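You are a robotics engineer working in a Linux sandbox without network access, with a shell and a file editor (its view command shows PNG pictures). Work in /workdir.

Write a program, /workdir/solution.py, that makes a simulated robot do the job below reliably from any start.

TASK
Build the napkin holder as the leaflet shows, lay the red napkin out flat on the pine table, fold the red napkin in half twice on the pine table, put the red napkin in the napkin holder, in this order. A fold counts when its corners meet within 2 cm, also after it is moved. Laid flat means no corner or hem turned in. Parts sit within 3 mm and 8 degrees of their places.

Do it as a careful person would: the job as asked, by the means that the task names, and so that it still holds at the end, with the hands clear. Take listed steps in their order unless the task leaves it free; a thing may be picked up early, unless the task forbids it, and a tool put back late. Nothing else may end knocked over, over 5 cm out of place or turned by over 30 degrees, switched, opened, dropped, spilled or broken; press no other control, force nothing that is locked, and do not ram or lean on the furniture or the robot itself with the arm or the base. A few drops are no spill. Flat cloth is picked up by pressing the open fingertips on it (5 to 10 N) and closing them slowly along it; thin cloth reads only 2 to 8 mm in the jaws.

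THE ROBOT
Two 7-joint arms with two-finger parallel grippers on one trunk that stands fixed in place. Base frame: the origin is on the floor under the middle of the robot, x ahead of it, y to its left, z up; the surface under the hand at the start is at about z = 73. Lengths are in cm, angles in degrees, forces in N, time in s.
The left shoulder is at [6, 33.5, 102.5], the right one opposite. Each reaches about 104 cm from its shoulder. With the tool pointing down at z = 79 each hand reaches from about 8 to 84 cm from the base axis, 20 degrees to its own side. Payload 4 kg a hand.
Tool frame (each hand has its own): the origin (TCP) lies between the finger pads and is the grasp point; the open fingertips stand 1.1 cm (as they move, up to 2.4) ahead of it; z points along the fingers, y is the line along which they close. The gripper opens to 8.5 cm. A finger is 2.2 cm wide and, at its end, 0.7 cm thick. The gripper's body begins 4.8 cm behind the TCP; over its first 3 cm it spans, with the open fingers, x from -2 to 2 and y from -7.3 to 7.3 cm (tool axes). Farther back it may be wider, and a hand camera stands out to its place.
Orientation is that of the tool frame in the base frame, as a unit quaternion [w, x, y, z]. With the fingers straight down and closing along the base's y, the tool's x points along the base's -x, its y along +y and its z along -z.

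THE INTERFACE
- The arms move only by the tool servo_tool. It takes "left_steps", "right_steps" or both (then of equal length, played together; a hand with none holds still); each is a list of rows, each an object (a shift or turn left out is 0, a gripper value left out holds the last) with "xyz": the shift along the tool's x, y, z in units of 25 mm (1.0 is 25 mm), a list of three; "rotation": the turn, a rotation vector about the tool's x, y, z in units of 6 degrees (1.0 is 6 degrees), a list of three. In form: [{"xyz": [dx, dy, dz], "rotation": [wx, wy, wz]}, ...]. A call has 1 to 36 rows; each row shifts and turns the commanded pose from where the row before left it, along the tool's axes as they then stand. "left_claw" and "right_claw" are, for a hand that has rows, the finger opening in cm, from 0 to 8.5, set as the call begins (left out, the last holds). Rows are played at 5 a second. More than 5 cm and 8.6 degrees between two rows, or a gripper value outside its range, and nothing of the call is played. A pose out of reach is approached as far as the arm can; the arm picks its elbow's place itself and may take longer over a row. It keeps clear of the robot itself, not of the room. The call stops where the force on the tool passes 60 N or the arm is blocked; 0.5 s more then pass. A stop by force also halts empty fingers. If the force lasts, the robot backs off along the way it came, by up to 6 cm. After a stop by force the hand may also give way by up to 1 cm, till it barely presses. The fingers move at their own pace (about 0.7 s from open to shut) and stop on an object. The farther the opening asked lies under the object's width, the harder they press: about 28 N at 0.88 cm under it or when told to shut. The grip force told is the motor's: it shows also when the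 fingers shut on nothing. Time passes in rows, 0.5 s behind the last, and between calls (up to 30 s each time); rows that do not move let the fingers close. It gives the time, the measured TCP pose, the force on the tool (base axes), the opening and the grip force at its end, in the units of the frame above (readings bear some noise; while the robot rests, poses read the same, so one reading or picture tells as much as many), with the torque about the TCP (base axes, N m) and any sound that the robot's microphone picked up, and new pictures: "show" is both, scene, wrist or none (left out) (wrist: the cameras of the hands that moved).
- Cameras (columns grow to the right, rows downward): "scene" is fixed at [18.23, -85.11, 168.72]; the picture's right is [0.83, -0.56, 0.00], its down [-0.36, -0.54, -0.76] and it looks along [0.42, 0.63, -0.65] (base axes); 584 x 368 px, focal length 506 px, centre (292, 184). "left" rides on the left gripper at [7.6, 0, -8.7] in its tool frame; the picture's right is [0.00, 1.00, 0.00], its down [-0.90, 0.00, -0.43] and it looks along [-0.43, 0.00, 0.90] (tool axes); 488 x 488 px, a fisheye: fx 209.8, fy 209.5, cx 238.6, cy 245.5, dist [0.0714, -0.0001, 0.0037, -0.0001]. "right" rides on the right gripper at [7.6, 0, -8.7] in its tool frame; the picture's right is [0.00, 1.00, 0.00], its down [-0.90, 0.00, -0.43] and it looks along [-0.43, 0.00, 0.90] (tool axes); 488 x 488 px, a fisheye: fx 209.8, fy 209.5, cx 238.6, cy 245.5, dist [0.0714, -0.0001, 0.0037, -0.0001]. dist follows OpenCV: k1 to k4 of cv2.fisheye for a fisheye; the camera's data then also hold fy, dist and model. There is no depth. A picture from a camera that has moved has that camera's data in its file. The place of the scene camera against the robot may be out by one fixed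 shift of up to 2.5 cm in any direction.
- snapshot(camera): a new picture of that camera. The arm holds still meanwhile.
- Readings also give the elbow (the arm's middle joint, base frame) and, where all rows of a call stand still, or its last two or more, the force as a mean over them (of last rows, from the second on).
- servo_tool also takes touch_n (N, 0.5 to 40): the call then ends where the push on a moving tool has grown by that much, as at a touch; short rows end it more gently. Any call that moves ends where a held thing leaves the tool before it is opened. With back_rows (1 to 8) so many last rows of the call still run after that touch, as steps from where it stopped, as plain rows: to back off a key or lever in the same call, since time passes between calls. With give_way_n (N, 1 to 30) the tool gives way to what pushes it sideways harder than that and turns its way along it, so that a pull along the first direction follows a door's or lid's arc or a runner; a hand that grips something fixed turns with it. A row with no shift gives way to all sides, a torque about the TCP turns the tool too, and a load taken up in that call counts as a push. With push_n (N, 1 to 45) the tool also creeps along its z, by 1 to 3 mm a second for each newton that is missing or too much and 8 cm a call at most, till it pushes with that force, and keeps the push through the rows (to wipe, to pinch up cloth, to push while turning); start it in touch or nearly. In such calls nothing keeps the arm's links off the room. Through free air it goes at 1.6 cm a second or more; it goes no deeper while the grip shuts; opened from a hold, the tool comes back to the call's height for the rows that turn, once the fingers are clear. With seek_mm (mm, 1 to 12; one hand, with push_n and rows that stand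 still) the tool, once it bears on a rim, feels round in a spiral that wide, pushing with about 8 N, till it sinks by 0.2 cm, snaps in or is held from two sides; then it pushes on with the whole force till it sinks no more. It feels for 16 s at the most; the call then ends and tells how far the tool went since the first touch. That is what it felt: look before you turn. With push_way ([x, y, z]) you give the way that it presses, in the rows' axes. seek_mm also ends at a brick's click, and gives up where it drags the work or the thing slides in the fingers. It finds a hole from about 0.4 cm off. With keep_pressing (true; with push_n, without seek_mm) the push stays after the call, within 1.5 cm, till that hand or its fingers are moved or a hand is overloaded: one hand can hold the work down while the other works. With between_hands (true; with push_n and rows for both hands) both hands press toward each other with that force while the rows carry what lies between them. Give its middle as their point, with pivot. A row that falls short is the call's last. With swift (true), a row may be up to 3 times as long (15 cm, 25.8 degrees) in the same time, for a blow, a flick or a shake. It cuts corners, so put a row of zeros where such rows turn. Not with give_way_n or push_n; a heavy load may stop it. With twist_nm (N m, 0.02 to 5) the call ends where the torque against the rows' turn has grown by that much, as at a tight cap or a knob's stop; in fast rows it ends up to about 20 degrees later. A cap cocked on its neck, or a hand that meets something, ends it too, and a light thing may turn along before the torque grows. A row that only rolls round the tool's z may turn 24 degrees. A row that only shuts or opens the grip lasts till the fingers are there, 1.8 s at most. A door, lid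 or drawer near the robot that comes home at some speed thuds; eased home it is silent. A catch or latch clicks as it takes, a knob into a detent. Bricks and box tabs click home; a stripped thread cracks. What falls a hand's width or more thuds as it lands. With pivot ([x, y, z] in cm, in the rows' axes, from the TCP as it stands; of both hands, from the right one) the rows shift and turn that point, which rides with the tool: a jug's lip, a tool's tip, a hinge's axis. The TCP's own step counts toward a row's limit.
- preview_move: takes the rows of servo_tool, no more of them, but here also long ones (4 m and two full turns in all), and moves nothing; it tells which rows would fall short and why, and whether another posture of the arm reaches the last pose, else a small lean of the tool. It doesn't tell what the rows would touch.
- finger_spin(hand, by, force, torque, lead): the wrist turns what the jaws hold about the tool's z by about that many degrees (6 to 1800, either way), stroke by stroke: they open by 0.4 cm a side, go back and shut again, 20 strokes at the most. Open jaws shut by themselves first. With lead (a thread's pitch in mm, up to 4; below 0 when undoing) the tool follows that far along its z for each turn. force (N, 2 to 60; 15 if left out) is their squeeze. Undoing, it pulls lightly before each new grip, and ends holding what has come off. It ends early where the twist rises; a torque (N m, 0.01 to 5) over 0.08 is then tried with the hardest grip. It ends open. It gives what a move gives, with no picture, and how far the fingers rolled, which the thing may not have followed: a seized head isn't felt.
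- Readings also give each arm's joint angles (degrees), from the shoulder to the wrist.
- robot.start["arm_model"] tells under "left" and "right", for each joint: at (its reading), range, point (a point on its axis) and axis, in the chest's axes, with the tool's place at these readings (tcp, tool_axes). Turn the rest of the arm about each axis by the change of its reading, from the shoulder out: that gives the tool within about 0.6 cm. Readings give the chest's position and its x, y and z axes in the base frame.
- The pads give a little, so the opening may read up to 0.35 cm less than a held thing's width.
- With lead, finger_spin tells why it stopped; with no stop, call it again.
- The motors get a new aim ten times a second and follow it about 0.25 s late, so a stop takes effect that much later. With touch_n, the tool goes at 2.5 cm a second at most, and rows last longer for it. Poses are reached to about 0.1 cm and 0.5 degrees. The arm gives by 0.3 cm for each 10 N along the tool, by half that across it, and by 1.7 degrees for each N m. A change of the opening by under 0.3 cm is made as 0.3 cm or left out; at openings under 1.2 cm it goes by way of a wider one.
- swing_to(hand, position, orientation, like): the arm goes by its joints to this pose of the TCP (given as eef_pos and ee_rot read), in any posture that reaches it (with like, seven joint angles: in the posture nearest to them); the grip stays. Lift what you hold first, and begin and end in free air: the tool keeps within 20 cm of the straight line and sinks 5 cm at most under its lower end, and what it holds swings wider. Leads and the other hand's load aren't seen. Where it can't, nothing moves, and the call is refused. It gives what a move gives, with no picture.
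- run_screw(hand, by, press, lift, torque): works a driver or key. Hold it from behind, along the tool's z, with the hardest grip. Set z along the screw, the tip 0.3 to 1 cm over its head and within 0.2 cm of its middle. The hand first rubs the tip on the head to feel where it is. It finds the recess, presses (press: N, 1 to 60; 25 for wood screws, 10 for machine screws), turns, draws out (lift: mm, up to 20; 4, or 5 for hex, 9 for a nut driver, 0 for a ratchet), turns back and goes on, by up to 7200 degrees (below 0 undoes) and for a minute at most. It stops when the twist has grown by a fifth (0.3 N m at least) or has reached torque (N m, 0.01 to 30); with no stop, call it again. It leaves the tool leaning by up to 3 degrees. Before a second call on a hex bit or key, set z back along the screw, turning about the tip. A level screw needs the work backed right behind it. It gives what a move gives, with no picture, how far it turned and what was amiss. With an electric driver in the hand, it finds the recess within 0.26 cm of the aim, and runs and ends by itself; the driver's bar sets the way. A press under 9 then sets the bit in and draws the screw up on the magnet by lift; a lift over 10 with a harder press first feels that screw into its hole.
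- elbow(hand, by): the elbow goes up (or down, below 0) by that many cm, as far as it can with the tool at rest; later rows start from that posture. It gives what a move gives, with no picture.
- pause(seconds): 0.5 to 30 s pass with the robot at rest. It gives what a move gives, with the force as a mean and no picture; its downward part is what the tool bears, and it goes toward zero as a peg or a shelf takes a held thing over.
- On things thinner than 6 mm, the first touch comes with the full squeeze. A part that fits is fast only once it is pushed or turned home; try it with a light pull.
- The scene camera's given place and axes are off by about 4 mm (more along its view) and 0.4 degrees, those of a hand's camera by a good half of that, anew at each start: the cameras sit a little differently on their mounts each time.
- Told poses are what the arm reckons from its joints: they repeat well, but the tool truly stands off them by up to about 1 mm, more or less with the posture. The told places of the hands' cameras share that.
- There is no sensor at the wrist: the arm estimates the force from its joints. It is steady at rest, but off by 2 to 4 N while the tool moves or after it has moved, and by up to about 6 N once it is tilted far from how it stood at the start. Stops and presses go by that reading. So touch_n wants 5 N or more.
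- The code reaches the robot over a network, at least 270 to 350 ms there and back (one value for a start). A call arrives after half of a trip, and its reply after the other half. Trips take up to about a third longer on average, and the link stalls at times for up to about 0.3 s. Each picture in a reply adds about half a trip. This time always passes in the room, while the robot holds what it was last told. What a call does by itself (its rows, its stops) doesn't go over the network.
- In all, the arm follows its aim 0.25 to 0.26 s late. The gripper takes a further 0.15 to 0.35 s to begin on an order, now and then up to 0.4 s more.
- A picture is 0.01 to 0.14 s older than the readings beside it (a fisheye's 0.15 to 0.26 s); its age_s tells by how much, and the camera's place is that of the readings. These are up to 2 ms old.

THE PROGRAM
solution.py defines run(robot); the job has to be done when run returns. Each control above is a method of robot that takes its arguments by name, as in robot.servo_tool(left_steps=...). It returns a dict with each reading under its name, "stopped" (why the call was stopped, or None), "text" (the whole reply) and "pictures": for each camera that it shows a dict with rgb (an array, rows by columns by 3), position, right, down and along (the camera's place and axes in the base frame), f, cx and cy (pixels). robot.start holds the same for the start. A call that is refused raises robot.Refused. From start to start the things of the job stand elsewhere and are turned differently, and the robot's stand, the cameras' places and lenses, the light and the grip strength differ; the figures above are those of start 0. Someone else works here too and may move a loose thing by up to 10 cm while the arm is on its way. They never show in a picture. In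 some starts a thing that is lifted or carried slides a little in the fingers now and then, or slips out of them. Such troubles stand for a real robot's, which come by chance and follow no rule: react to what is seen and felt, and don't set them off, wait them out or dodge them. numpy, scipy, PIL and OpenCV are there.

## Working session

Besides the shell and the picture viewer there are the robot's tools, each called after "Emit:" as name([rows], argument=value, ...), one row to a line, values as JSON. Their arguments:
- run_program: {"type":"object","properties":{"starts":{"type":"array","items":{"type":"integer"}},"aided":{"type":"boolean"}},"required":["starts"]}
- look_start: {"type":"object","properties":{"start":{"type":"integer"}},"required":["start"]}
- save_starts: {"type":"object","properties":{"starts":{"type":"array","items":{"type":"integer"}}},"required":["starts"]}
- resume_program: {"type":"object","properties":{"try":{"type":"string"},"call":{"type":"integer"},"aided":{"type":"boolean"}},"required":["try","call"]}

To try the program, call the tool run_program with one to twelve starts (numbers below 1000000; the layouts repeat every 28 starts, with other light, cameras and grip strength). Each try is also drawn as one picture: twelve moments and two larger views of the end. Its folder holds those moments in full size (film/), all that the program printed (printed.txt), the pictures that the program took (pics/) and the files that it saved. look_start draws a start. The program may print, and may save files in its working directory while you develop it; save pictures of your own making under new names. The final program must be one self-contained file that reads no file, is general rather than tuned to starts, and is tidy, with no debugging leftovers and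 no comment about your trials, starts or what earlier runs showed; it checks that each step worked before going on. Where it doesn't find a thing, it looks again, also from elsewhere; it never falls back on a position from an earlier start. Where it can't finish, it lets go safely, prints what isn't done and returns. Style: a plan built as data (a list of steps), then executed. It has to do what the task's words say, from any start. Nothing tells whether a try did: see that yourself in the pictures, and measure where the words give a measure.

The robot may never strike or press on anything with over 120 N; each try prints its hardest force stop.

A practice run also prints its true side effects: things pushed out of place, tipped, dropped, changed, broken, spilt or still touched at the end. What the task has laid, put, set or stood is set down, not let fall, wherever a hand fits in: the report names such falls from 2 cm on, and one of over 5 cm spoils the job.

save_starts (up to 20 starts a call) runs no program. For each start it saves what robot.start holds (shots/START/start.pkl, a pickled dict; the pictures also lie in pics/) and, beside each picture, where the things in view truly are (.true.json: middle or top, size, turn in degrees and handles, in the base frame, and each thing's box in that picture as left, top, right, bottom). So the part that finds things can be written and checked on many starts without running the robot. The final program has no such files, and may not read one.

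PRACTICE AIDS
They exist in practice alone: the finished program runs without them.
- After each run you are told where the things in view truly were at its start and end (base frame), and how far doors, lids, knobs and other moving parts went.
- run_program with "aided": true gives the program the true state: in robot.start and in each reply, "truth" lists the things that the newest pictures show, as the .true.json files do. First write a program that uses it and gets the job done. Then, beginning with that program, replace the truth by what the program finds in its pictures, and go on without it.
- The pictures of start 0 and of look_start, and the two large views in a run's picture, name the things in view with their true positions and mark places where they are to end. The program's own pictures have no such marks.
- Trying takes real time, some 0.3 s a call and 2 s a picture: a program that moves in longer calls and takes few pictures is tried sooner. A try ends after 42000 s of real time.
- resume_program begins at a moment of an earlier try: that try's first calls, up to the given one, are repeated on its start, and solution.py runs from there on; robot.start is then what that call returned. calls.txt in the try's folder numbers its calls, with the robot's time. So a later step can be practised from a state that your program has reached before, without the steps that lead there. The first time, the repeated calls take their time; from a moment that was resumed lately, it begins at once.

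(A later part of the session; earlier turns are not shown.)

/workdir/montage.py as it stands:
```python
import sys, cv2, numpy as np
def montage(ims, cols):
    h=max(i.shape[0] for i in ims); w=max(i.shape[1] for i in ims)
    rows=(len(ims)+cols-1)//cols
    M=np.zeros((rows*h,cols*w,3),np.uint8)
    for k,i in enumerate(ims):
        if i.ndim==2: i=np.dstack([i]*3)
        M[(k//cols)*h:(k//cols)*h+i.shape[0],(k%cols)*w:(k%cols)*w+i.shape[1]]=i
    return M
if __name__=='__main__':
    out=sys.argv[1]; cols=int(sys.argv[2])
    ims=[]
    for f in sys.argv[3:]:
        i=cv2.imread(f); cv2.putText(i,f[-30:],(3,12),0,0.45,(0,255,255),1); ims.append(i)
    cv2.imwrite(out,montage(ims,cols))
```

View /workdir/v/a.png

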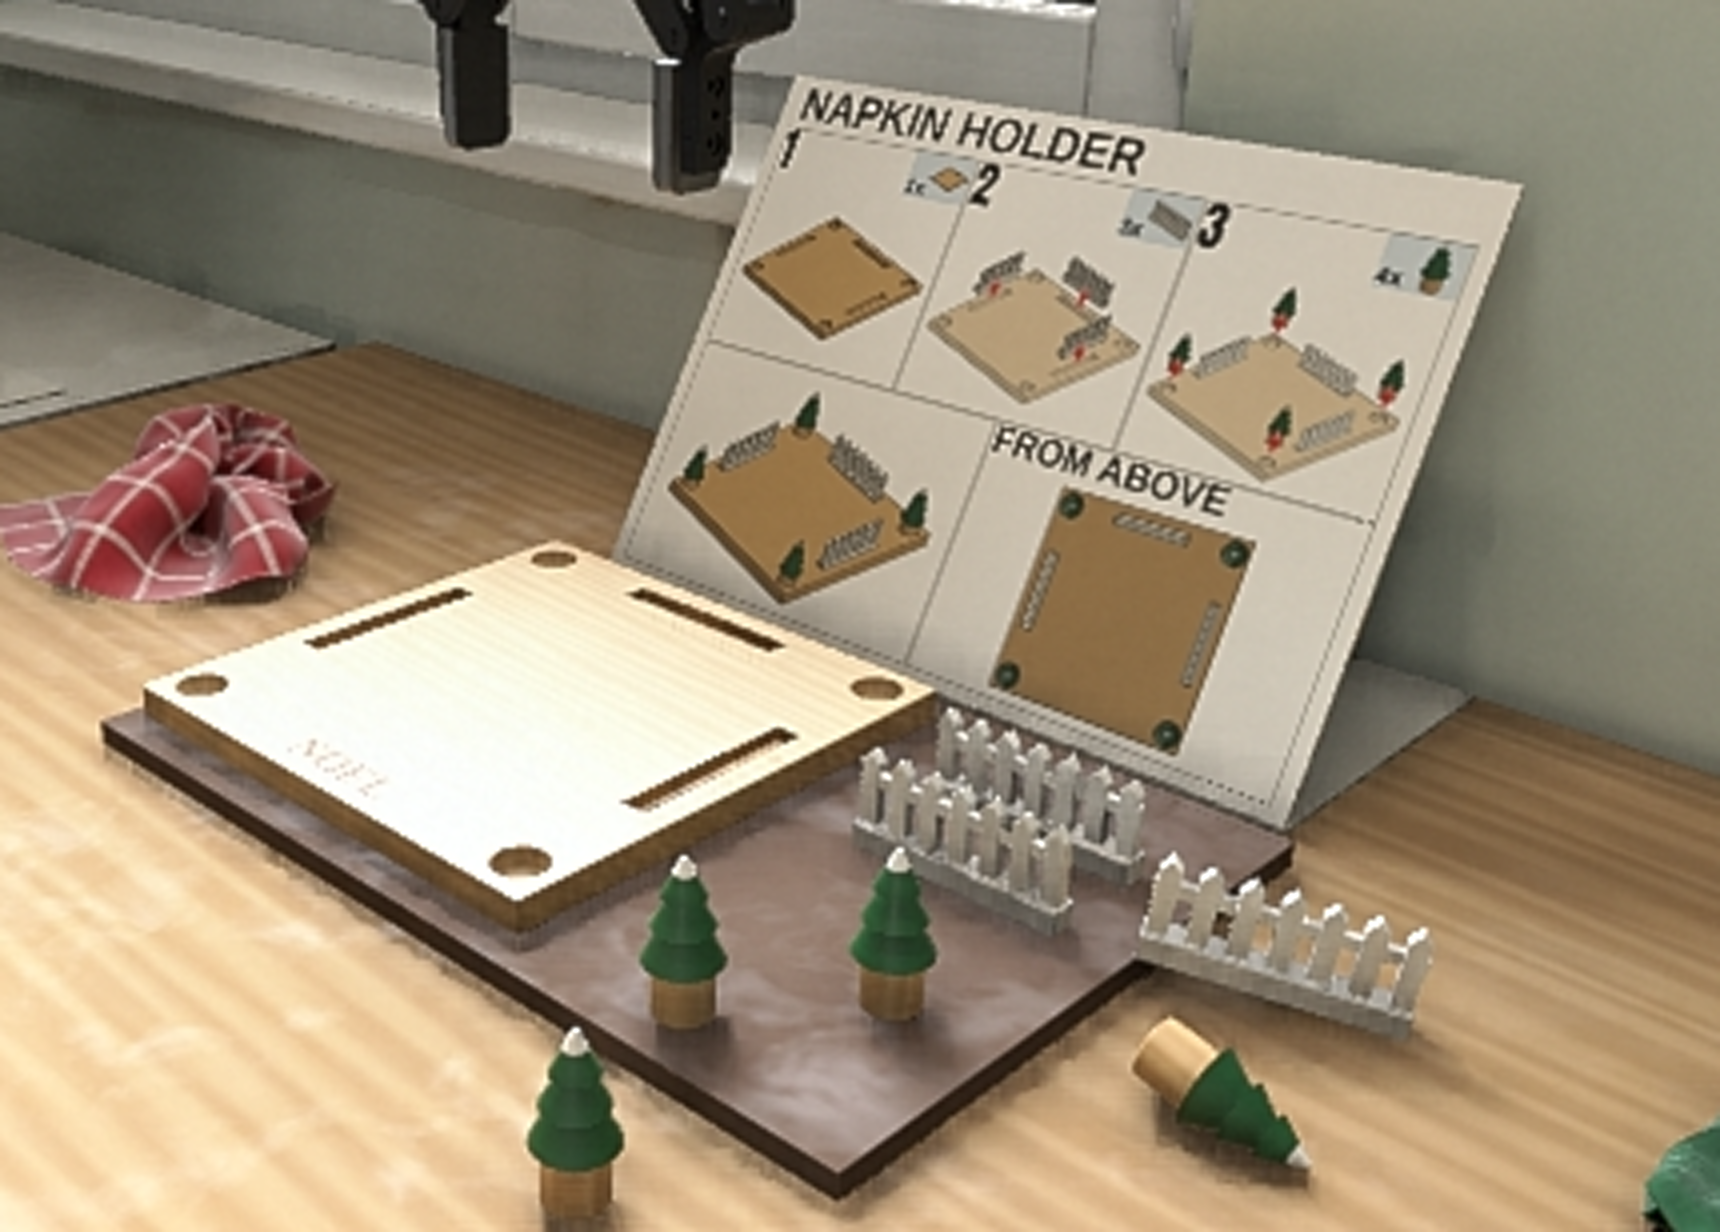

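View /workdir/v/b.png

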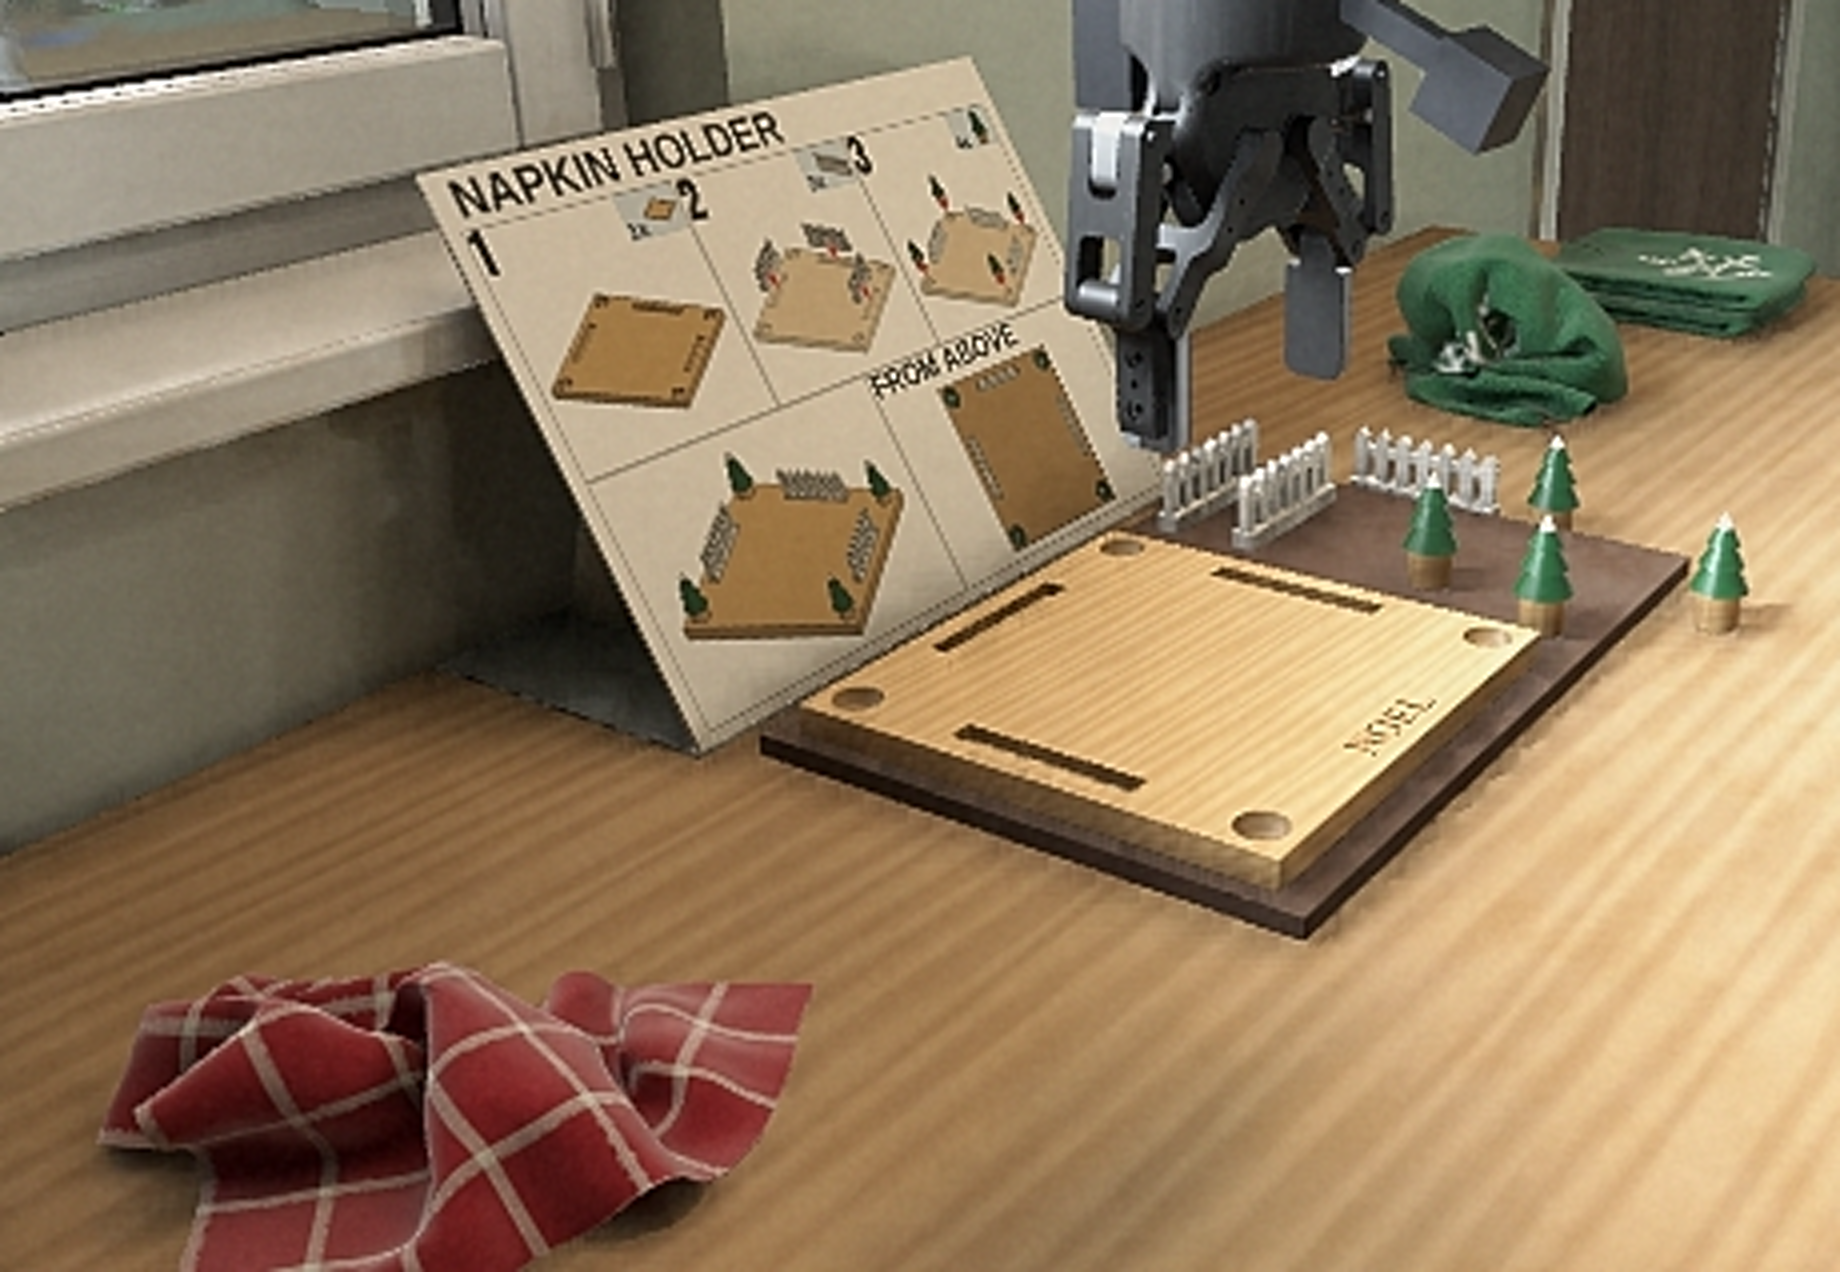

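```bash
cd /workdir; cat > solution.py <<'E'
import numpy as np, time, os, json, pickle
from scipy.spatial.transform import Rotation as Rot
def q2R(q): return Rot.from_quat([q[1],q[2],q[3],q[0]]).as_matrix()
DOWN=np.diag([-1.,1,-1])
def ori(yaw,tilt=0): return Rot.from_euler('z',yaw,degrees=True).as_matrix()@Rot.from_euler('y',-tilt,degrees=True).as_matrix()@DOWN
def rows(p0,R0,p1,R1,n):
    w=Rot.from_matrix(R0.T@R1).as_rotvec(); out=[]
    for k in range(n):
        R=R0@Rot.from_rotvec(w*k/n).as_matrix()
        out.append({'xyz':(R.T@(p1-p0)/n/2.5).tolist(),'rotation':(np.degrees(w)/n/6).tolist()})
    return out
def run(robot):
    print(os.getcwd(), os.listdir('.'), os.path.exists('/workdir/montage.py'), [a for a in dir(robot) if a[0]!='_'])
    st={'r':robot.start}
    def go(h,p,R,**kw):
        r=st['r']; p=np.array(p,float)
        p0=np.array(r[h+'_eef_pos']);R0=q2R(r[h+'_ee_rot'])
        n=int(max(np.linalg.norm(p-p0)/4,np.degrees(Rot.from_matrix(R0.T@R).magnitude())/8))+1
        t=time.time()
        r=robot.servo_tool(**{h+'_steps':rows(p0,R0,p,R,n)},**kw); st['r']=r
        print(h,n,'clock',r['clock'],'real',round(time.time()-t,2),'err',np.round(np.array(r[h+'_eef_pos'])-p,2),np.round(np.degrees(Rot.from_matrix(R.T@q2R(r[h+'_ee_rot'])).as_rotvec()),2),r['stopped'],r[h+'_joint angles'],r[h+'_contact_force'])
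        return r
    r=go('right',[62,-28,95],ori(0,0),show='wrist')
    print(r['text']); print({k:type(v) for k,v in r.items()}); print(r.get('truth'))
    go('right',[69,-28,84],ori(0,20),show='wrist')
    go('right',[69,-28,84],ori(30,45),show='wrist')
    go('right',[55,-24,85],ori(0,40),show='wrist')
    go('right',[62,-12,88],ori(0,0),show='wrist')
    go('right',[72,-6,90],ori(0,20),show='wrist')
    go('right',[50,-35,100],ori(0,0),show='wrist')
    go('left',[80,25,92],ori(0,15),show='wrist')
    go('left',[88,25,88],ori(0,30),show='wrist')
    go('left',[50,30,100],ori(0,0),show='both',left_claw=0)
    r=robot.snapshot(camera='left'); print(r['text']); print(r.keys())
    r=robot.preview_move(left_steps=[{'xyz':[-20,0,0]}]); print(r)
E
```

```text
(no output)
```

Emit:
run_program(starts=[0], aided=true)

```text
start 0: the program ran to its end; ended at 27 s after 12 calls; force stops 0; side effects: none; picture: runs/004_start0/film.png
truly, at the start (base frame, cm): napkin holder middle [71.3, -5.6, 75.0], turned -99.0 degrees; long picket fence middle [77.6, -35.0, 76.3], turned 72.0 degrees; long picket fence middle [74.9, -29.2, 76.3], turned -99.0 degrees; long picket fence middle [69.8, -28.4, 76.3], turned -99.0 degrees; turned green tree middle [62.5, -31.9, 77.4], turned 30.0 degrees; turned green tree middle [66.7, -40.5, 76.2], turned 153.0 degrees; turned green tree middle [52.2, -18.6, 76.2], turned 127.0 degrees; turned green tree middle [56.4, -25.2, 77.4], turned 179.0 degrees; red napkin middle [89.1, 25.2, 74.4], its own corners [[91.4, 28.7, 73.1], [98.2, 23.6, 74.1], [93.4, 14.5, 73.3], [77.2, 32.9, 73.2]], 34% lying open; pine table top [64.9, -26.4, 73.0], turned -100.0 degrees; napkin holder top [71.3, -5.6, 75.8], turned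 -99.0 degrees; brown project board middle [70.0, -13.8, 73.6], turned -99.0 degrees
truly, at the end (base frame, cm): napkin holder middle [71.3, -5.6, 75.0], turned -99.0 degrees; long picket fence middle [77.6, -35.0, 76.3], turned 72.0 degrees; long picket fence middle [74.9, -29.2, 76.3], turned -99.0 degrees; long picket fence middle [69.8, -28.4, 76.3], turned -99.0 degrees; turned green tree middle [62.5, -31.9, 77.4], turned 30.0 degrees; turned green tree middle [66.7, -40.5, 76.2], turned 153.0 degrees; turned green tree middle [52.2, -18.6, 76.2], turned 127.0 degrees; turned green tree middle [56.4, -25.2, 77.4], turned 179.0 degrees; red napkin middle [89.1, 25.2, 74.4], its own corners [[91.4, 28.7, 73.1], [98.2, 23.6, 74.1], [93.4, 14.5, 73.3], [77.2, 32.9, 73.2]], 34% lying open; pine table top [64.9, -26.4, 73.0], turned -100.0 degrees; napkin holder top [71.3, -5.6, 75.8], turned -99.0 degrees; brown project board middle [70.0, -13.8, 73.6], turned -99.0 degrees; green t-shirt middle [71.0, -64.9, 76.3], its own corners (two of the hem, then the upper outer ends) [[64.5, -64.4, 73.1], [69.3, -64.8, 73.1], [72.6, -75.3, 73.1], [67.0, -56.8, 73.1]], the middle of its top edge [78.5, -67.6, 73.2], 19% lying open

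dict_keys(['stopped', 'text', 'taken', 'truth', 'pictures'])
{'stopped': None, 'text': 'left hand would fall short: row 1 (row 1: joint 7 at its end (1 is at the shoulder); short by 26.3 cm and 0.0 degrees; no clear posture reaches the last pose from here)', 'left hand would fall short': 'row 1 (row 1: joint 7 at its end (1 is at the shoulder); short by 26.3 cm and 0.0 degrees; no clear posture reaches the last pose from here)', 'truth': [{'name': 'napkin holder', 'centre': [71.3, -5.6, 75.0], 'size': [26.4, 26.4, 1.6], 'yaw': -99.0, 'tilt': 0, 'foot_top_z': [74.2, 75.8]}, {'name': 'long picket fence', 'centre': [77.6, -35.0, 76.3], 'size': [10.0, 1.4, 4.2], 'yaw': 72.0, 'tilt': 0, 'foot_top_z': [74.2, 78.4]}, {'name': 'long picket fence', 'centre': [74.9, -29.2, 76.3], 'size': [10.0, 1.4, 4.2], 'yaw': -99.0, 'tilt': 0, 'foot_top_z': [74.2, 78.4]}, {'name': 'long picket fence', 'centre': [69.8, -28.4, 76.3], 'size': [10.0, 1.4, 4.2], 'yaw': -99.0, 'tilt': 0, 'foot_top_z': [74.2, 78.4]}, {'name': 'turned green tree', 'centre': [62.5, -31.9, 77.4], 'size': [3.2, 3.2, 6.4], 'yaw': 30.0, 'tilt': 0, 'foot_top_z': [74.2, 80.6]}, {'name': 'turned green tree', 'centre': [66.7, -40.5, 76.2], 'size': [3.2, 3.2, 6.4], 'yaw': 153.0, 'tilt': 0, 'foot_top_z': [73.0, 79.4]}, {'name': 'turned green tree', 'centre': [52.2, -18.6, 76.2], 'size': [3.2, 3.2, 6.4], 'yaw': 127.0, 'tilt': 0, 'foot_top_z': [73.0, 79.4]}, {'name': 'turned green tree', 'centre': [56.4, -25.2, 77.4], 'size': [3.2, 3.2, 6.4], 'yaw': 179.0, 'tilt': 0, 'foot_top_z': [74.2, 80.6]}, {'name': 'red napkin', 'centre': [89.1, 25.2, 74.4], 'corners': [[77.2, 32.9, 73.2], [78.6, 18.1, 73.4], [93.4, 14.5, 73.3], [95.8, 32.2, 74.6]], 'top_z': 77.6, 'own_corners': [[91.4, 28.7, 73.1], [98.2, 23.6, 74.1], [93.4, 14.5, 73.3], [77.2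, 32.9, 73.2]], 'lies_open': 0.34}, {'name': 'pine table', 'top': [64.9, -26.4, 73.0], 'size': [160.0, 78.0], 'yaw': -100.0}, {'name': 'napkin holder', 'top': [71.3, -5.6, 75.8], 'size': [20.0, 20.0], 'yaw': -99.0}, {'name': 'brown project board', 'centre': [70.0, -13.8, 73.6], 'size': [45.0, 30.0, 1.2], 'yaw': -99.0, 'tilt': 0, 'foot_top_z': [73.0, 74.2]}, {'name': 'green t-shirt', 'centre': [71.0, -64.9, 76.3], 'corners': [[61.3, -64.5, 74.2], [72.4, -76.7, 73.6], [79.8, -67.6, 75.2], [68.9, -55.3, 73.7]], 'top_z': 84.2, 'own_corners': [[64.5, -64.4, 73.1], [69.3, -64.8, 73.1], [72.6, -75.3, 73.1], [67.0, -56.8, 73.1]], 'lies_open': 0.19, 'neck': [78.5, -67.6, 73.2]}], 'pictures': {}}
```

```bash
cd /workdir; ls runs/004_start0 runs/004_start0/*/ | head -80; cut -c1-900 runs/004_start0/printed.txt | head -70; cat runs/004_start0/calls.txt | cut -c1-200
```

```text
runs/004_start0:
calls.txt
film
film.png
pics
printed.txt
solution.py

runs/004_start0/film/:
00_0s.png
01_0s.png
02_6s.png
03_6s.png
04_12s.png
05_12s.png
06_20s.png
07_20s.png
08_26s.png
09_26s.png
10_27s.png
11_27s.png

runs/004_start0/pics/:
000_left.json
000_left.png
000_right.json
000_right.png
000_scene.json
000_scene.png
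001_right.json
001_right.png
002_right.json
002_right.png
003_right.json
003_right.png
005_right.json
005_right.png
006_right.json
006_right.png
007_right.json
007_right.png
009_right.json
009_right.png
010_left.json
010_left.png
012_left.json
012_left.png
013_left.json
013_left.png
013_scene.json
013_scene.png
014_left.json
014_left.png
/workdir/runs/004_start0 ['.link', 'solution.py', 'printed.txt', 'pics'] True ['Refused', 'start']
right 5 clock 1.7 real 1.7 err [-0.01 -0.03 -0.06] [0.   0.34 0.  ] None [-22.8, 55.0, -68.6, 67.2, 49.6, 87.1, 143.5] [-1.9, -0.3, -1.0]
clock: 1.7
left_eef_pos: [42.93, 16.27, 108.17]
left_ee_rot: [-0.001, 0.0, 1.0, 0.0]
left_contact_force: [-0.6, -0.1, 0.2]
left_ft_torque: [0.01, -0.13, -0.07]
left_width: 8.53
left_grip_force: 0.0
left_joint angles: [-1.1, 16.0, -34.1, 84.1, 8.9, 82.7, 146.9]
left_elbow: [17.2, 33.9, 142.99]
right_eef_pos: [61.99, -28.03, 94.94]
right_ee_rot: [-0.003, 0.0, 1.0, 0.0]
right_contact_force: [-1.9, -0.3, -1.0]
right_ft_torque: [-0.08, -0.29, 0.02]
right_width: 8.53
right_grip_force: 0.0
right_joint angles: [-22.8, 55.0, -68.6, 67.2, 49.6, 87.1, 143.5]
right_elbow: [37.11, -47.1, 127.12]
right joints allow a turn about the tool's z of: [360.0, -40.0]
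chest position: [0.01, 0.01, 102.48]
chest axes: [[1.0, 0.0, 0.0], [0.0, 1.0, 0.0], [0.0, 0.0, 1.0]]
{'stopped': <class 'NoneType'>, 'text': <class 'str'>, 'clock': <class 'float'>, 'left_eef_pos': <class 'list'>, 'left_ee_rot': <class 'list'>, 'left_contact_force': <class 'list'>, 'left_ft_torque': <class 'list'>, 'left_width': <class 'float'>, 'left_grip_force': <class 'float'>, 'left_joint angles': <class 'list'>, 'left_elbow': <class 'list'>, 'right_eef_pos': <class 'list'>, 'right_ee_rot': <class 'list'>, 'right_contact_force': <class 'list'>, 'right_ft_torque': <class 'list'>, 'right_width': <class 'float'>, 'right_grip_force': <class 'float'>, 'right_joint angles': <class 'list'>, 'right_elbow': <class 'list'>, "right joints allow a turn about the tool's z of": <class 'list'>, 'chest position': <class 'list'>, 'chest axes': <class 'list'>, 'truth': <class 'list'>, 'pictures': <class 'dict'>}
[{'name': 'napkin holder', 'centre': [71.3, -5.6, 75.0], 'size': [26.4, 26.4, 1.6], 'yaw': -99.0, 'tilt': 0, 'foot_top_z': [74.2, 75.8]}, {'name': 'long picket fence', 'centre': [77.6, -35.0, 76.3], 'size': [10.0, 1.4, 4.2], 'yaw': 72.0, 'tilt': 0, 'foot_top_z': [74.2, 78.4]}, {'name': 'long picket fence', 'centre': [74.9, -29.2, 76.3], 'size': [10.0, 1.4, 4.2], 'yaw': -99.0, 'tilt': 0, 'foot_top_z': [74.2, 78.4]}, {'name': 'long picket fence', 'centre': [69.8, -28.4, 76.3], 'size': [10.0, 1.4, 4.2], 'yaw': -99.0, 'tilt': 0, 'foot_top_z': [74.2, 78.4]}, {'name': 'turned green tree', 'centre': [62.5, -31.9, 77.4], 'size': [3.2, 3.2, 6.4], 'yaw': 30.0, 'tilt': 0, 'foot_top_z': [74.2, 80.6]}, {'name': 'turned green tree', 'centre': [66.7, -40.5, 76.2], 'size': [3.2, 3.2, 6.4], 'yaw': 153.0, 'tilt': 0, 'foot_top_z': [73.0, 79.4]}, {'name': 'turned green tree', 'centre': [52.2, -18.6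, 76.2], 
right 4 clock 3.7 real 1.73 err [0.1  0.01 0.19] [ 0.11 -0.39 -0.02] None [-25.4, 59.4, -61.7, 86.0, 72.5, 55.0, 125.7] [-0.3, 0.2, -2.1]
right 5 clock 5.8 real 1.8 err [-0.08 -0.03 -0.03] [-0.36 -0.02  0.03] None [-44.3, 64.1, -63.0, 105.4, 108.8, 20.4, 128.0] [-2.3, 1.7, -1.3]
right 4 clock 7.9 real 1.75 err [0.03 0.03 0.02] [ 0.15 -0.35  0.07] None [-29.0, 62.1, -76.3, 131.2, 118.5, 72.6, 67.5] [0.2, 0.3, -2.4]
right 6 clock 10.1 real 1.72 err [ 0.07  0.09 -0.11] [0.11 0.57 0.  ] None [-5.7, 69.4, -79.7, 63.0, 66.7, 91.1, 124.4] [-1.2, -0.3, -1.5]
right 3 clock 12.4 real 1.79 err [ 0.03 -0.18  0.07] [-0.09 -0.51  0.13] None [1.5, 67.9, -75.3, 59.5, 81.4, 78.7, 120.0] [-1.7, 1.7, -3.1]
right 10 clock 16.2 real 2.74 err [-0.01  0.19  0.09] [0.   0.23 0.11] None [-44.9, 55.5, -97.1, 88.3, 55.3, 96.9, 132.2] [-1.1, 0.1, -2.3]
left 11 clock 20.3 real 2.84 err [ 0.03 -0.05  0.07] [0.03 0.07 0.23] None [-0.3, 59.2, -25.4, 38.5, 25.8, 71.0, 164.1] [1.7, 0.1, -1.6]
left 3 clock 22.7 real 1.82 err [-0.01  0.05 -0.04] [-0.25  0.09 -0.05] None [-0.2, 62.6, -22.1, 43.9, 30.8, 47.7, 159.2] [0.2, 0.0, -2.0]
left 11 clock 25.9 real 2.73 err [-0.06  0.01 -0.08] [ 0.   -0.34 -0.23] None [-18.8, 23.6, -32.7, 89.7, 13.3, 70.3, 163.7] [1.7, -0.6, 0.2]
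taken
dict_keys(['stopped', 'text', 'taken', 'truth', 'pictures'])
{'stopped': None, 'text': 'left hand would fall short: row 1 (row 1: joint 7 at its end (1 is at the shoulder); short by 26.3 cm and 0.0 degrees; no clear posture reaches the last pose from here)', 'left hand would fall short': 'row 1 (row 1: joint 7 at its end (1 is at the shoulder); short by 26.3 cm and 0.0 degrees; no clear posture reaches the last pose from here)', 'truth': [{'name': 'napkin holder', 'centre': [71.3, -5.6, 75.0], 'size': [26.4, 26.4, 1.6], 'yaw': -99.0, 'tilt': 0, 'foot_top_z': [74.2, 75.8]}, {'name': 'long picket fence', 'centre': [77.6, -35.0, 76.3], 'size': [10.0, 1.4, 4.2], 'yaw': 72.0, 'tilt': 0, 'foot_top_z': [74.2, 78.4]}, {'name': 'long picket fence', 'centre': [74.9, -29.2, 76.3], 'size': [10.0, 1.4, 4.2], 'yaw': -99.0, 'tilt': 0, 'foot_top_z': [74.2, 78.4]}, {'name': 'long picket fence', 'centre': [69.8, -28.4, 76.3], 'size': [10.0, 1.4, 4.2], 'yaw': -99.0,
1 1.7 s servo_tool
2 3.7 s servo_tool
3 5.8 s servo_tool
4 7.9 s servo_tool
5 10.1 s servo_tool
6 12.4 s servo_tool
7 16.2 s servo_tool
8 20.3 s servo_tool
9 22.7 s servo_tool
10 25.9 s servo_tool
11 26.4 s snapshot
12 26.9 s preview_move
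```

```bash
cd /workdir; P=runs/004_start0/pics; python3 montage.py v/a.png 3 $P/001_right.png $P/002_right.png $P/003_right.png $P/005_right.png $P/006_right.png $P/007_right.png $P/010_left.png $P/012_left.png $P/013_left.png
```

```text
(no output)
```

View /workdir/v/a.png

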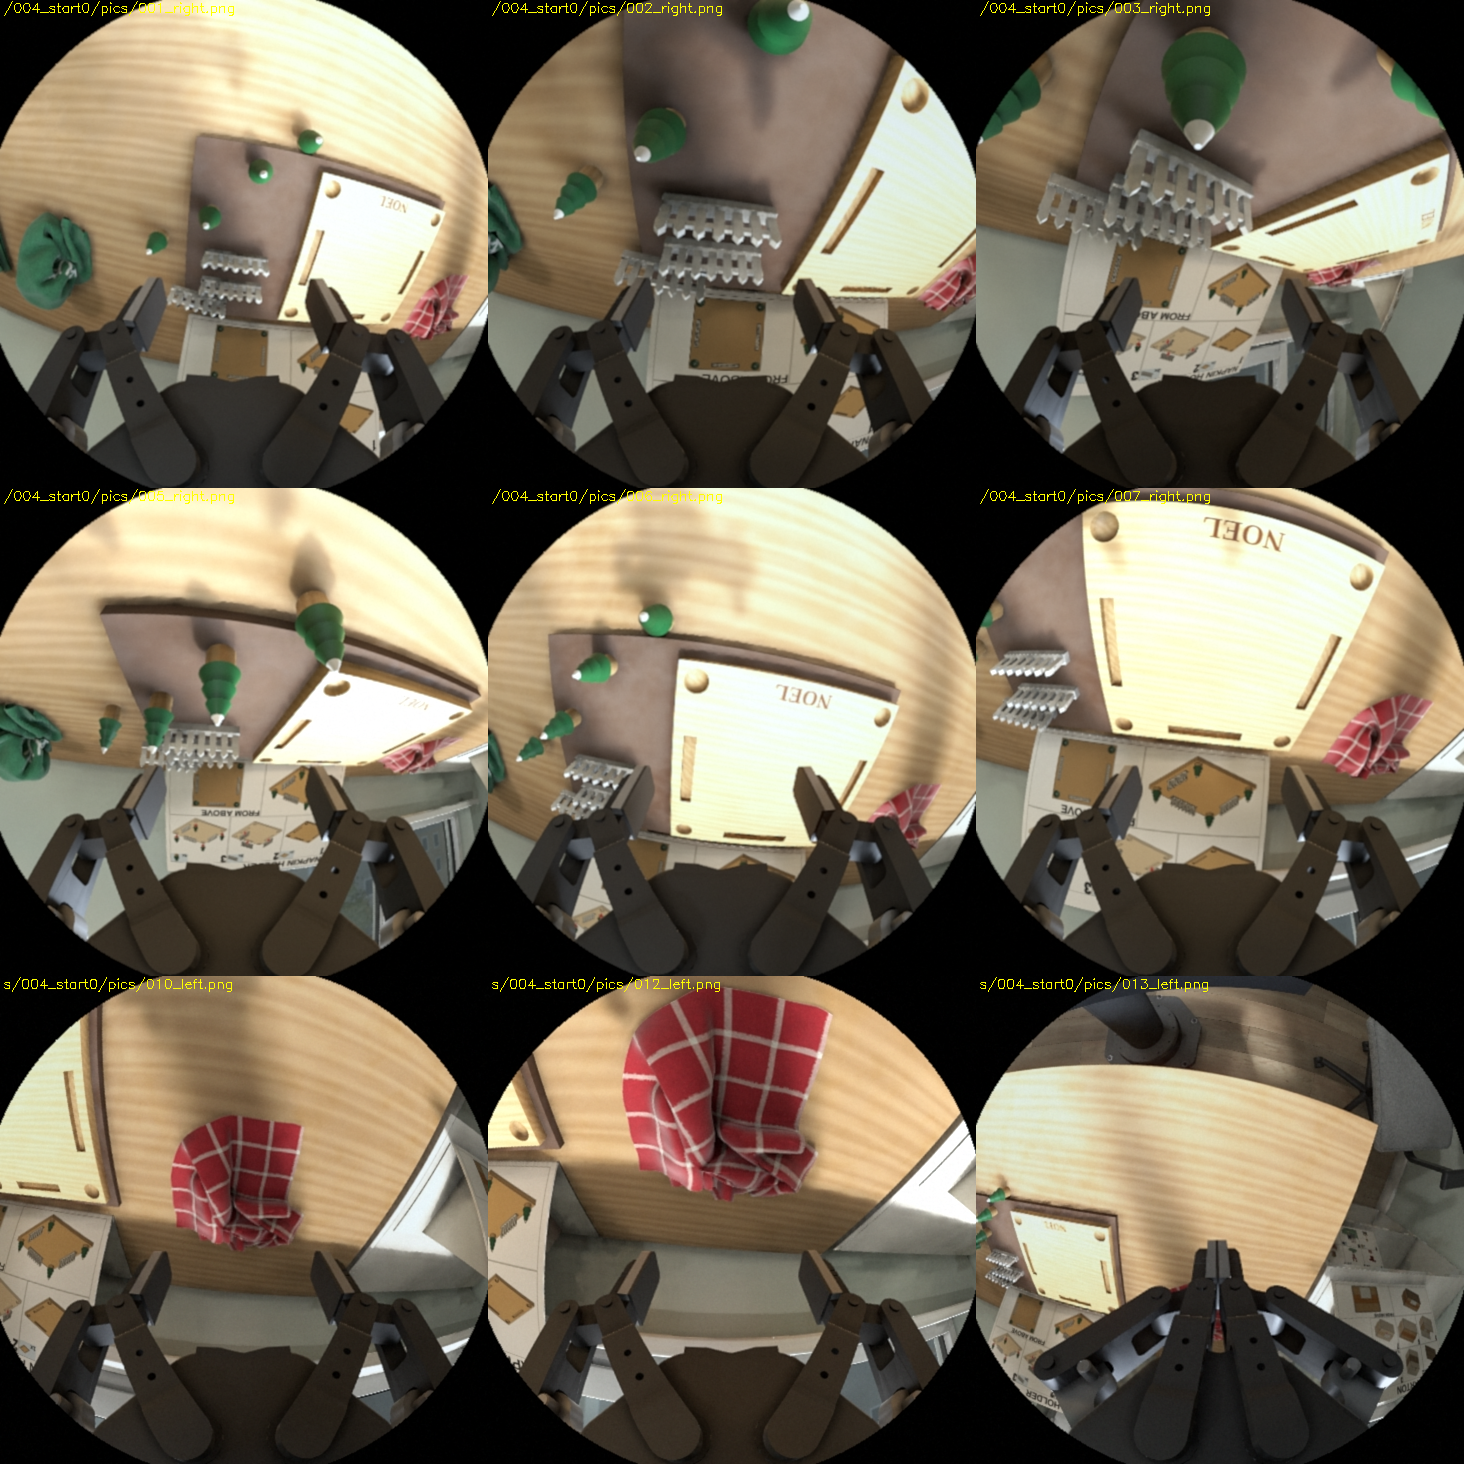

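```bash
cd /workdir; pip list 2>/dev/null | head -40; which gcc g++; mkdir -p dev; cat > dev/xl.py <<'E'
# experiment helpers (development only)
import numpy as np, time, os, json, pickle, cv2
from scipy.spatial.transform import Rotation as Rot
def q2R(q): return Rot.from_quat([q[1],q[2],q[3],q[0]]).as_matrix()
def R2q(R): x,y,z,w=Rot.from_matrix(R).as_quat(); return [w,x,y,z]
DOWN=np.diag([-1.,1,-1])
def rz(a): return Rot.from_euler('z',a,degrees=True).as_matrix()
def ori(yaw,tilt=0,az=0):
    ax=np.array([np.sin(np.radians(az)),-np.cos(np.radians(az)),0])
    return Rot.from_rotvec(ax*np.radians(tilt)).as_matrix()@rz(yaw)@DOWN
def rows(p0,R0,p1,R1,n):
    w=Rot.from_matrix(R0.T@R1).as_rotvec(); out=[]
    for k in range(n):
        R=R0@Rot.from_rotvec(w*k/n).as_matrix()
        out.append({'xyz':(R.T@(p1-p0)/n/2.5).tolist(),'rotation':(np.degrees(w)/n/6).tolist()})
    return out
class X:
    def __init__(s,robot): s.robot=robot; s.r=robot.start; s.t0=time.time(); s.truth=robot.start.get('truth'); s.n=0
    def pose(s,h): return np.array(s.r[h+'_eef_pos']),q2R(s.r[h+'_ee_rot'])
    def nap(s):
        for t in s.truth or []:
            if t['name']=='red napkin': return t
    def note(s,r,hs,tag=''):
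        s.r=r; s.n+=1
        if r.get('truth'): s.truth=r['truth']
        print(s.n,tag,'clock',r['clock'],'real',round(time.time()-s.t0,1),r['stopped'],*[f"| {h} {r[h+'_eef_pos']} w {r[h+'_width']} g {r[h+'_grip_force']} F {r[h+'_contact_force']} j {np.round(r[h+'_joint angles']).astype(int).tolist()}" for h in hs],flush=True)
        if r['pictures'] and s.nap(): print('    nap',s.nap()['own_corners'],s.nap()['lies_open'],s.nap()['top_z'])
        return r
    def go(s,left=None,right=None,step=4.,turn=8.,hold=0,**kw):
        T={h:t for h,t in (('left',left),('right',right)) if t is not None}; n=1; Q={}
        for h,(p,R) in T.items():
            p0,R0=s.pose(h); p=p0 if p is None else np.array(p,float); R=R0 if R is None else R; Q[h]=(p0,R0,p,R)
            n=max(n,int(max(np.linalg.norm(p-p0)/step,np.degrees(Rot.from_matrix(R0.T@R).magnitude())/turn))+1)
        n=min(n,36-hold)
        r=s.robot.servo_tool(**{h+'_steps':rows(*Q[h],n)+[{}]*hold for h in Q},**kw)
        return s.note(r,Q)
    def still(s,hs,n=2,**kw):
        return s.note(s.robot.servo_tool(**{h+'_steps':[{'xyz':[0,0,0]}]*n for h in hs},**kw),hs)
    def swing(s,h,p,R,**kw):
        return s.note(s.robot.swing_to(hand=h,position=list(map(float,p)),orientation=R2q(R),**kw),[h],'swing')
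E
cat > solution.py <<'E'
import sys; sys.path.insert(0,'/workdir/dev')
from xl import *
def run(robot):
    x=X(robot)
    c=np.array(x.nap()['own_corners']); m=np.array(x.nap()['centre'])
    k=np.argmin(c[:,0]); d=(m-c[k])[:2]; d/=np.linalg.norm(d)
    g=c[k][:2]+2.0*d
    R=ori(-30,20,-5)
    z=R[:,2]
    tip=np.array([*g,73.0])
    x.go(left=(tip-z*2.3+[0,0,5],R),left_claw=4,show='wrist')
    x.go(left=(tip-z*2.3+[0,0,-0.5],R),touch_n=6,step=1,show='wrist')
    x.still(['left'],4,push_n=7)
    x.still(['left'],8,push_n=7,left_claw=0,show='wrist')
    p,_=x.pose('left')
    x.go(left=(p+[0,0,6],R),step=1.5,show='both')
    x.go(left=([60,25,120],ori(-30,0)),step=2,show='both')
    x.go(right=([55,-8,95],ori(0,60,90)),show='both')
    x.go(left=([45,25,108],ori(-30,0)),step=2,show='both')
    x.go(left=([70,25,80],ori(-30,0)),step=2,show='both')
    x.go(right=([55,15,105],ori(0,20,90)),show='both')
E
```

```text
which: no gcc in (/usr/local/sbin:/usr/local/bin:/usr/sbin:/usr/bin:/sbin:/bin)
which: no g++ in (/usr/local/sbin:/usr/local/bin:/usr/sbin:/usr/bin:/sbin:/bin)
```

Emit:
run_program(starts=[0], aided=true)

```text
start 0: the program ran to its end; ended at 31 s after 10 calls; force stops 0; side effects: none; picture: runs/005_start0/film.png
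truly, at the start (base frame, cm): napkin holder middle [71.3, -5.6, 75.0], turned -99.0 degrees; long picket fence middle [77.6, -35.0, 76.3], turned 72.0 degrees; long picket fence middle [74.9, -29.2, 76.3], turned -99.0 degrees; long picket fence middle [69.8, -28.4, 76.3], turned -99.0 degrees; turned green tree middle [62.5, -31.9, 77.4], turned 30.0 degrees; turned green tree middle [66.7, -40.5, 76.2], turned 153.0 degrees; turned green tree middle [52.2, -18.6, 76.2], turned 127.0 degrees; turned green tree middle [56.4, -25.2, 77.4], turned 179.0 degrees; red napkin middle [89.1, 25.2, 74.4], its own corners [[91.4, 28.7, 73.1], [98.2, 23.6, 74.1], [93.4, 14.5, 73.3], [77.2, 32.9, 73.2]], 34% lying open; pine table top [64.9, -26.4, 73.0], turned -100.0 degrees; napkin holder top [71.3, -5.6, 75.8], turned -99.0 degrees; brown project board middle [70.0, -13.8, 73.6], turned -99.0 degrees
truly, at the end (base frame, cm): napkin holder middle [71.3, -5.6, 75.0], turned -99.0 degrees; long picket fence middle [77.6, -35.0, 76.3], turned 72.0 degrees; long picket fence middle [74.9, -29.2, 76.3], turned -99.0 degrees; long picket fence middle [69.8, -28.4, 76.3], turned -99.0 degrees; turned green tree middle [62.5, -31.9, 77.4], turned 30.0 degrees; turned green tree middle [66.7, -40.5, 76.2], turned 153.0 degrees; turned green tree middle [52.2, -18.6, 76.2], turned 127.0 degrees; turned green tree middle [56.4, -25.2, 77.4], turned 179.0 degrees; red napkin middle [88.7, 25.6, 74.4], its own corners [[91.4, 28.7, 73.1], [98.2, 23.6, 74.1], [90.3, 13.2, 73.3], [78.2, 35.3, 73.2]], 36% lying open; pine table top [64.9, -26.4, 73.0], turned -100.0 degrees; napkin holder top [71.3, -5.6, 75.8], turned -99.0 degrees; brown project board middle [70.0, -13.8, 73.6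], turned -99.0 degrees
1  clock 3.2 real 2.4 None | left [78.15, 31.93, 80.12] w 4.05 g 0.0 F [0.4, -0.9, -1.3] j [-21, 68, -55, 64, 63, 54, 175]
    nap [[91.4, 28.7, 73.1], [98.2, 23.6, 74.1], [93.4, 14.5, 73.3], [77.2, 32.9, 73.2]] 0.34 77.6
2  clock 6.4 real 6.1 stopped in row 6 (left hand): the force on the tool changed by as much as was asked; the commanded pose now lies on the row's line, as far along as the tool got | left [78.17, 31.87, 75.87] w 4.05 g 0.1 F [1.3, 0.0, -0.5] j [-21, 71, -52, 65, 65, 49, 174]
    nap [[91.4, 28.7, 73.1], [98.2, 23.6, 74.1], [93.4, 14.5, 73.3], [77.2, 32.9, 73.2]] 0.35 77.6
3  clock 8.1 real 9.8 None | left [78.5, 31.66, 75.68] w 4.12 g 0.8 F [0.2, -1.0, 6.0] j [-21, 71, -52, 65, 65, 49, 174]
4  clock 11.1 real 17.7 None | left [78.61, 31.92, 75.67] w 0.0 g 14.3 F [0.9, 1.0, 8.0] j [-21, 71, -52, 65, 65, 49, 174]
    nap [[91.4, 28.7, 73.1], [98.2, 23.6, 74.1], [90.3, 13.2, 73.3], [78.5, 34.2, 73.2]] 0.34 77.8
5  clock 13.1 real 22.1 None | left [78.42, 31.91, 80.89] w 0.0 g 14.3 F [0.9, -0.1, -2.5] j [-22, 70, -61, 63, 68, 58, 175]
    nap [[91.4, 28.7, 73.1], [98.2, 23.6, 74.1], [90.3, 13.2, 73.3], [78.2, 35.3, 73.2]] 0.36 77.8
6  clock 17.7 real 26.4 None | left [64.11, 26.65, 111.08] w 0.0 g 14.5 F [1.4, -0.6, -0.9] j [-14, 59, -104, 42, 80, 117, 175]
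    nap [[91.4, 28.7, 73.1], [98.2, 23.6, 74.1], [90.3, 13.2, 73.3], [78.2, 35.3, 73.2]] 0.36 77.8
7  clock 20.4 real 28.9 None | right [55.1, -7.99, 95.04] w 8.53 g 0.0 F [-2.4, -0.5, -1.3] j [-40, 79, -89, 94, 33, 44, 147]
    nap [[91.4, 28.7, 73.1], [98.2, 23.6, 74.1], [90.3, 13.2, 73.3], [78.2, 35.3, 73.2]] 0.36 77.8
8  clock 23.5 real 31.7 None | left [45.06, 24.96, 108.08] w 0.0 g 14.2 F [2.3, -0.3, -1.9] j [-34, 49, -105, 85, 49, 106, 148]
    nap [[91.4, 28.7, 73.1], [98.2, 23.6, 74.1], [90.3, 13.2, 73.3], [78.2, 35.3, 73.2]] 0.36 77.8
9  clock 28.4 real 36.0 None | left [69.91, 24.98, 79.85] w 0.0 g 14.1 F [-0.1, -0.6, -0.2] j [-15, 80, -82, 55, 77, 90, 171]
    nap [[91.4, 28.7, 73.1], [98.2, 23.6, 74.1], [90.3, 13.2, 73.3], [78.2, 35.3, 73.2]] 0.36 77.8
10  clock 31.0 real 38.5 None | right [55.18, 14.87, 105.01] w 8.53 g 0.0 F [-1.6, 0.5, -2.3] j [21, 56, -64, 38, 38, 86, 123]
    nap [[91.4, 28.7, 73.1], [98.2, 23.6, 74.1], [90.3, 13.2, 73.3], [78.2, 35.3, 73.2]] 0.36 77.8
```

```bash
cd /workdir; P=runs/005_start0/pics; ls $P/*.png | xargs -n1 basename | tr '\n' ' '; python3 montage.py v/a.png 4 $(ls $P/*_left.png | sed -n 2,5p)
```

```text
000_left.png 000_right.png 000_scene.png 001_left.png 002_left.png 005_left.png 006_left.png 006_scene.png 007_left.png 007_scene.png 008_right.png 008_scene.png 009_left.png 009_scene.png 010_left.png 010_scene.png 011_right.png 011_scene.png 
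```

View /workdir/v/a.png

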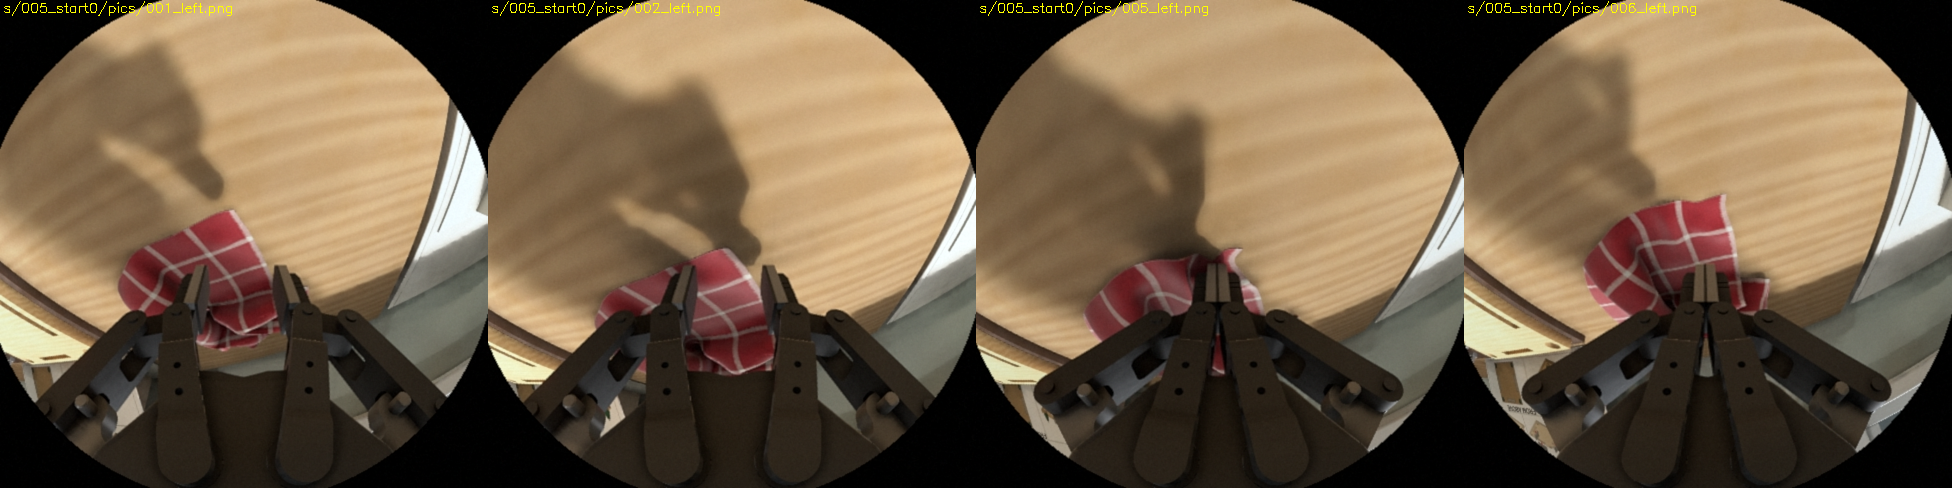

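```bash
cd /workdir; cat > solution.py <<'E'
import sys; sys.path.insert(0,'/workdir/dev')
from xl import *
def pinch(x,h,g,R,w=4,F=7,steps=(0,)):
    z=R[:,2]
    tip=np.array([*g,73.0])
    x.go(**{h:(tip-z*2.3+[0,0,7],R),h+'_claw':w})
    x.go(**{h:(tip-z*2.3+[0,0,1.2],R)},step=2)
    x.still([h],5,push_n=F,show='wrist')
    for s in steps: x.still([h],4,push_n=F,**{h+'_claw':s})
    x.still([h],1,show='wrist')
    p,_=x.pose(h)
    x.go(**{h:(p+[0,0,6],R)},step=1.5,show='wrist')
def run(robot):
    x=X(robot)
    c=np.array(x.nap()['own_corners']); m=np.array(x.nap()['centre'])
    k=np.argmin(c[:,0]); d=(m-c[k])[:2]; d/=np.linalg.norm(d)
    g=c[k][:2]+3.5*d
    R=ori(0,20,0)
    pinch(x,'left',g,R)
    x.go(left=([60,25,120],ori(0,0)),step=2,show='both')
    x.go(right=([55,-8,95],ori(0,60,90)),show='both')
    x.go(left=([45,25,108],ori(0,0)),step=2,show='both')
    x.go(left=([70,25,80],ori(0,0)),step=2,show='both')
    x.go(right=([55,15,105],ori(0,20,90)),show='both')
E
```

```text
(no output)
```

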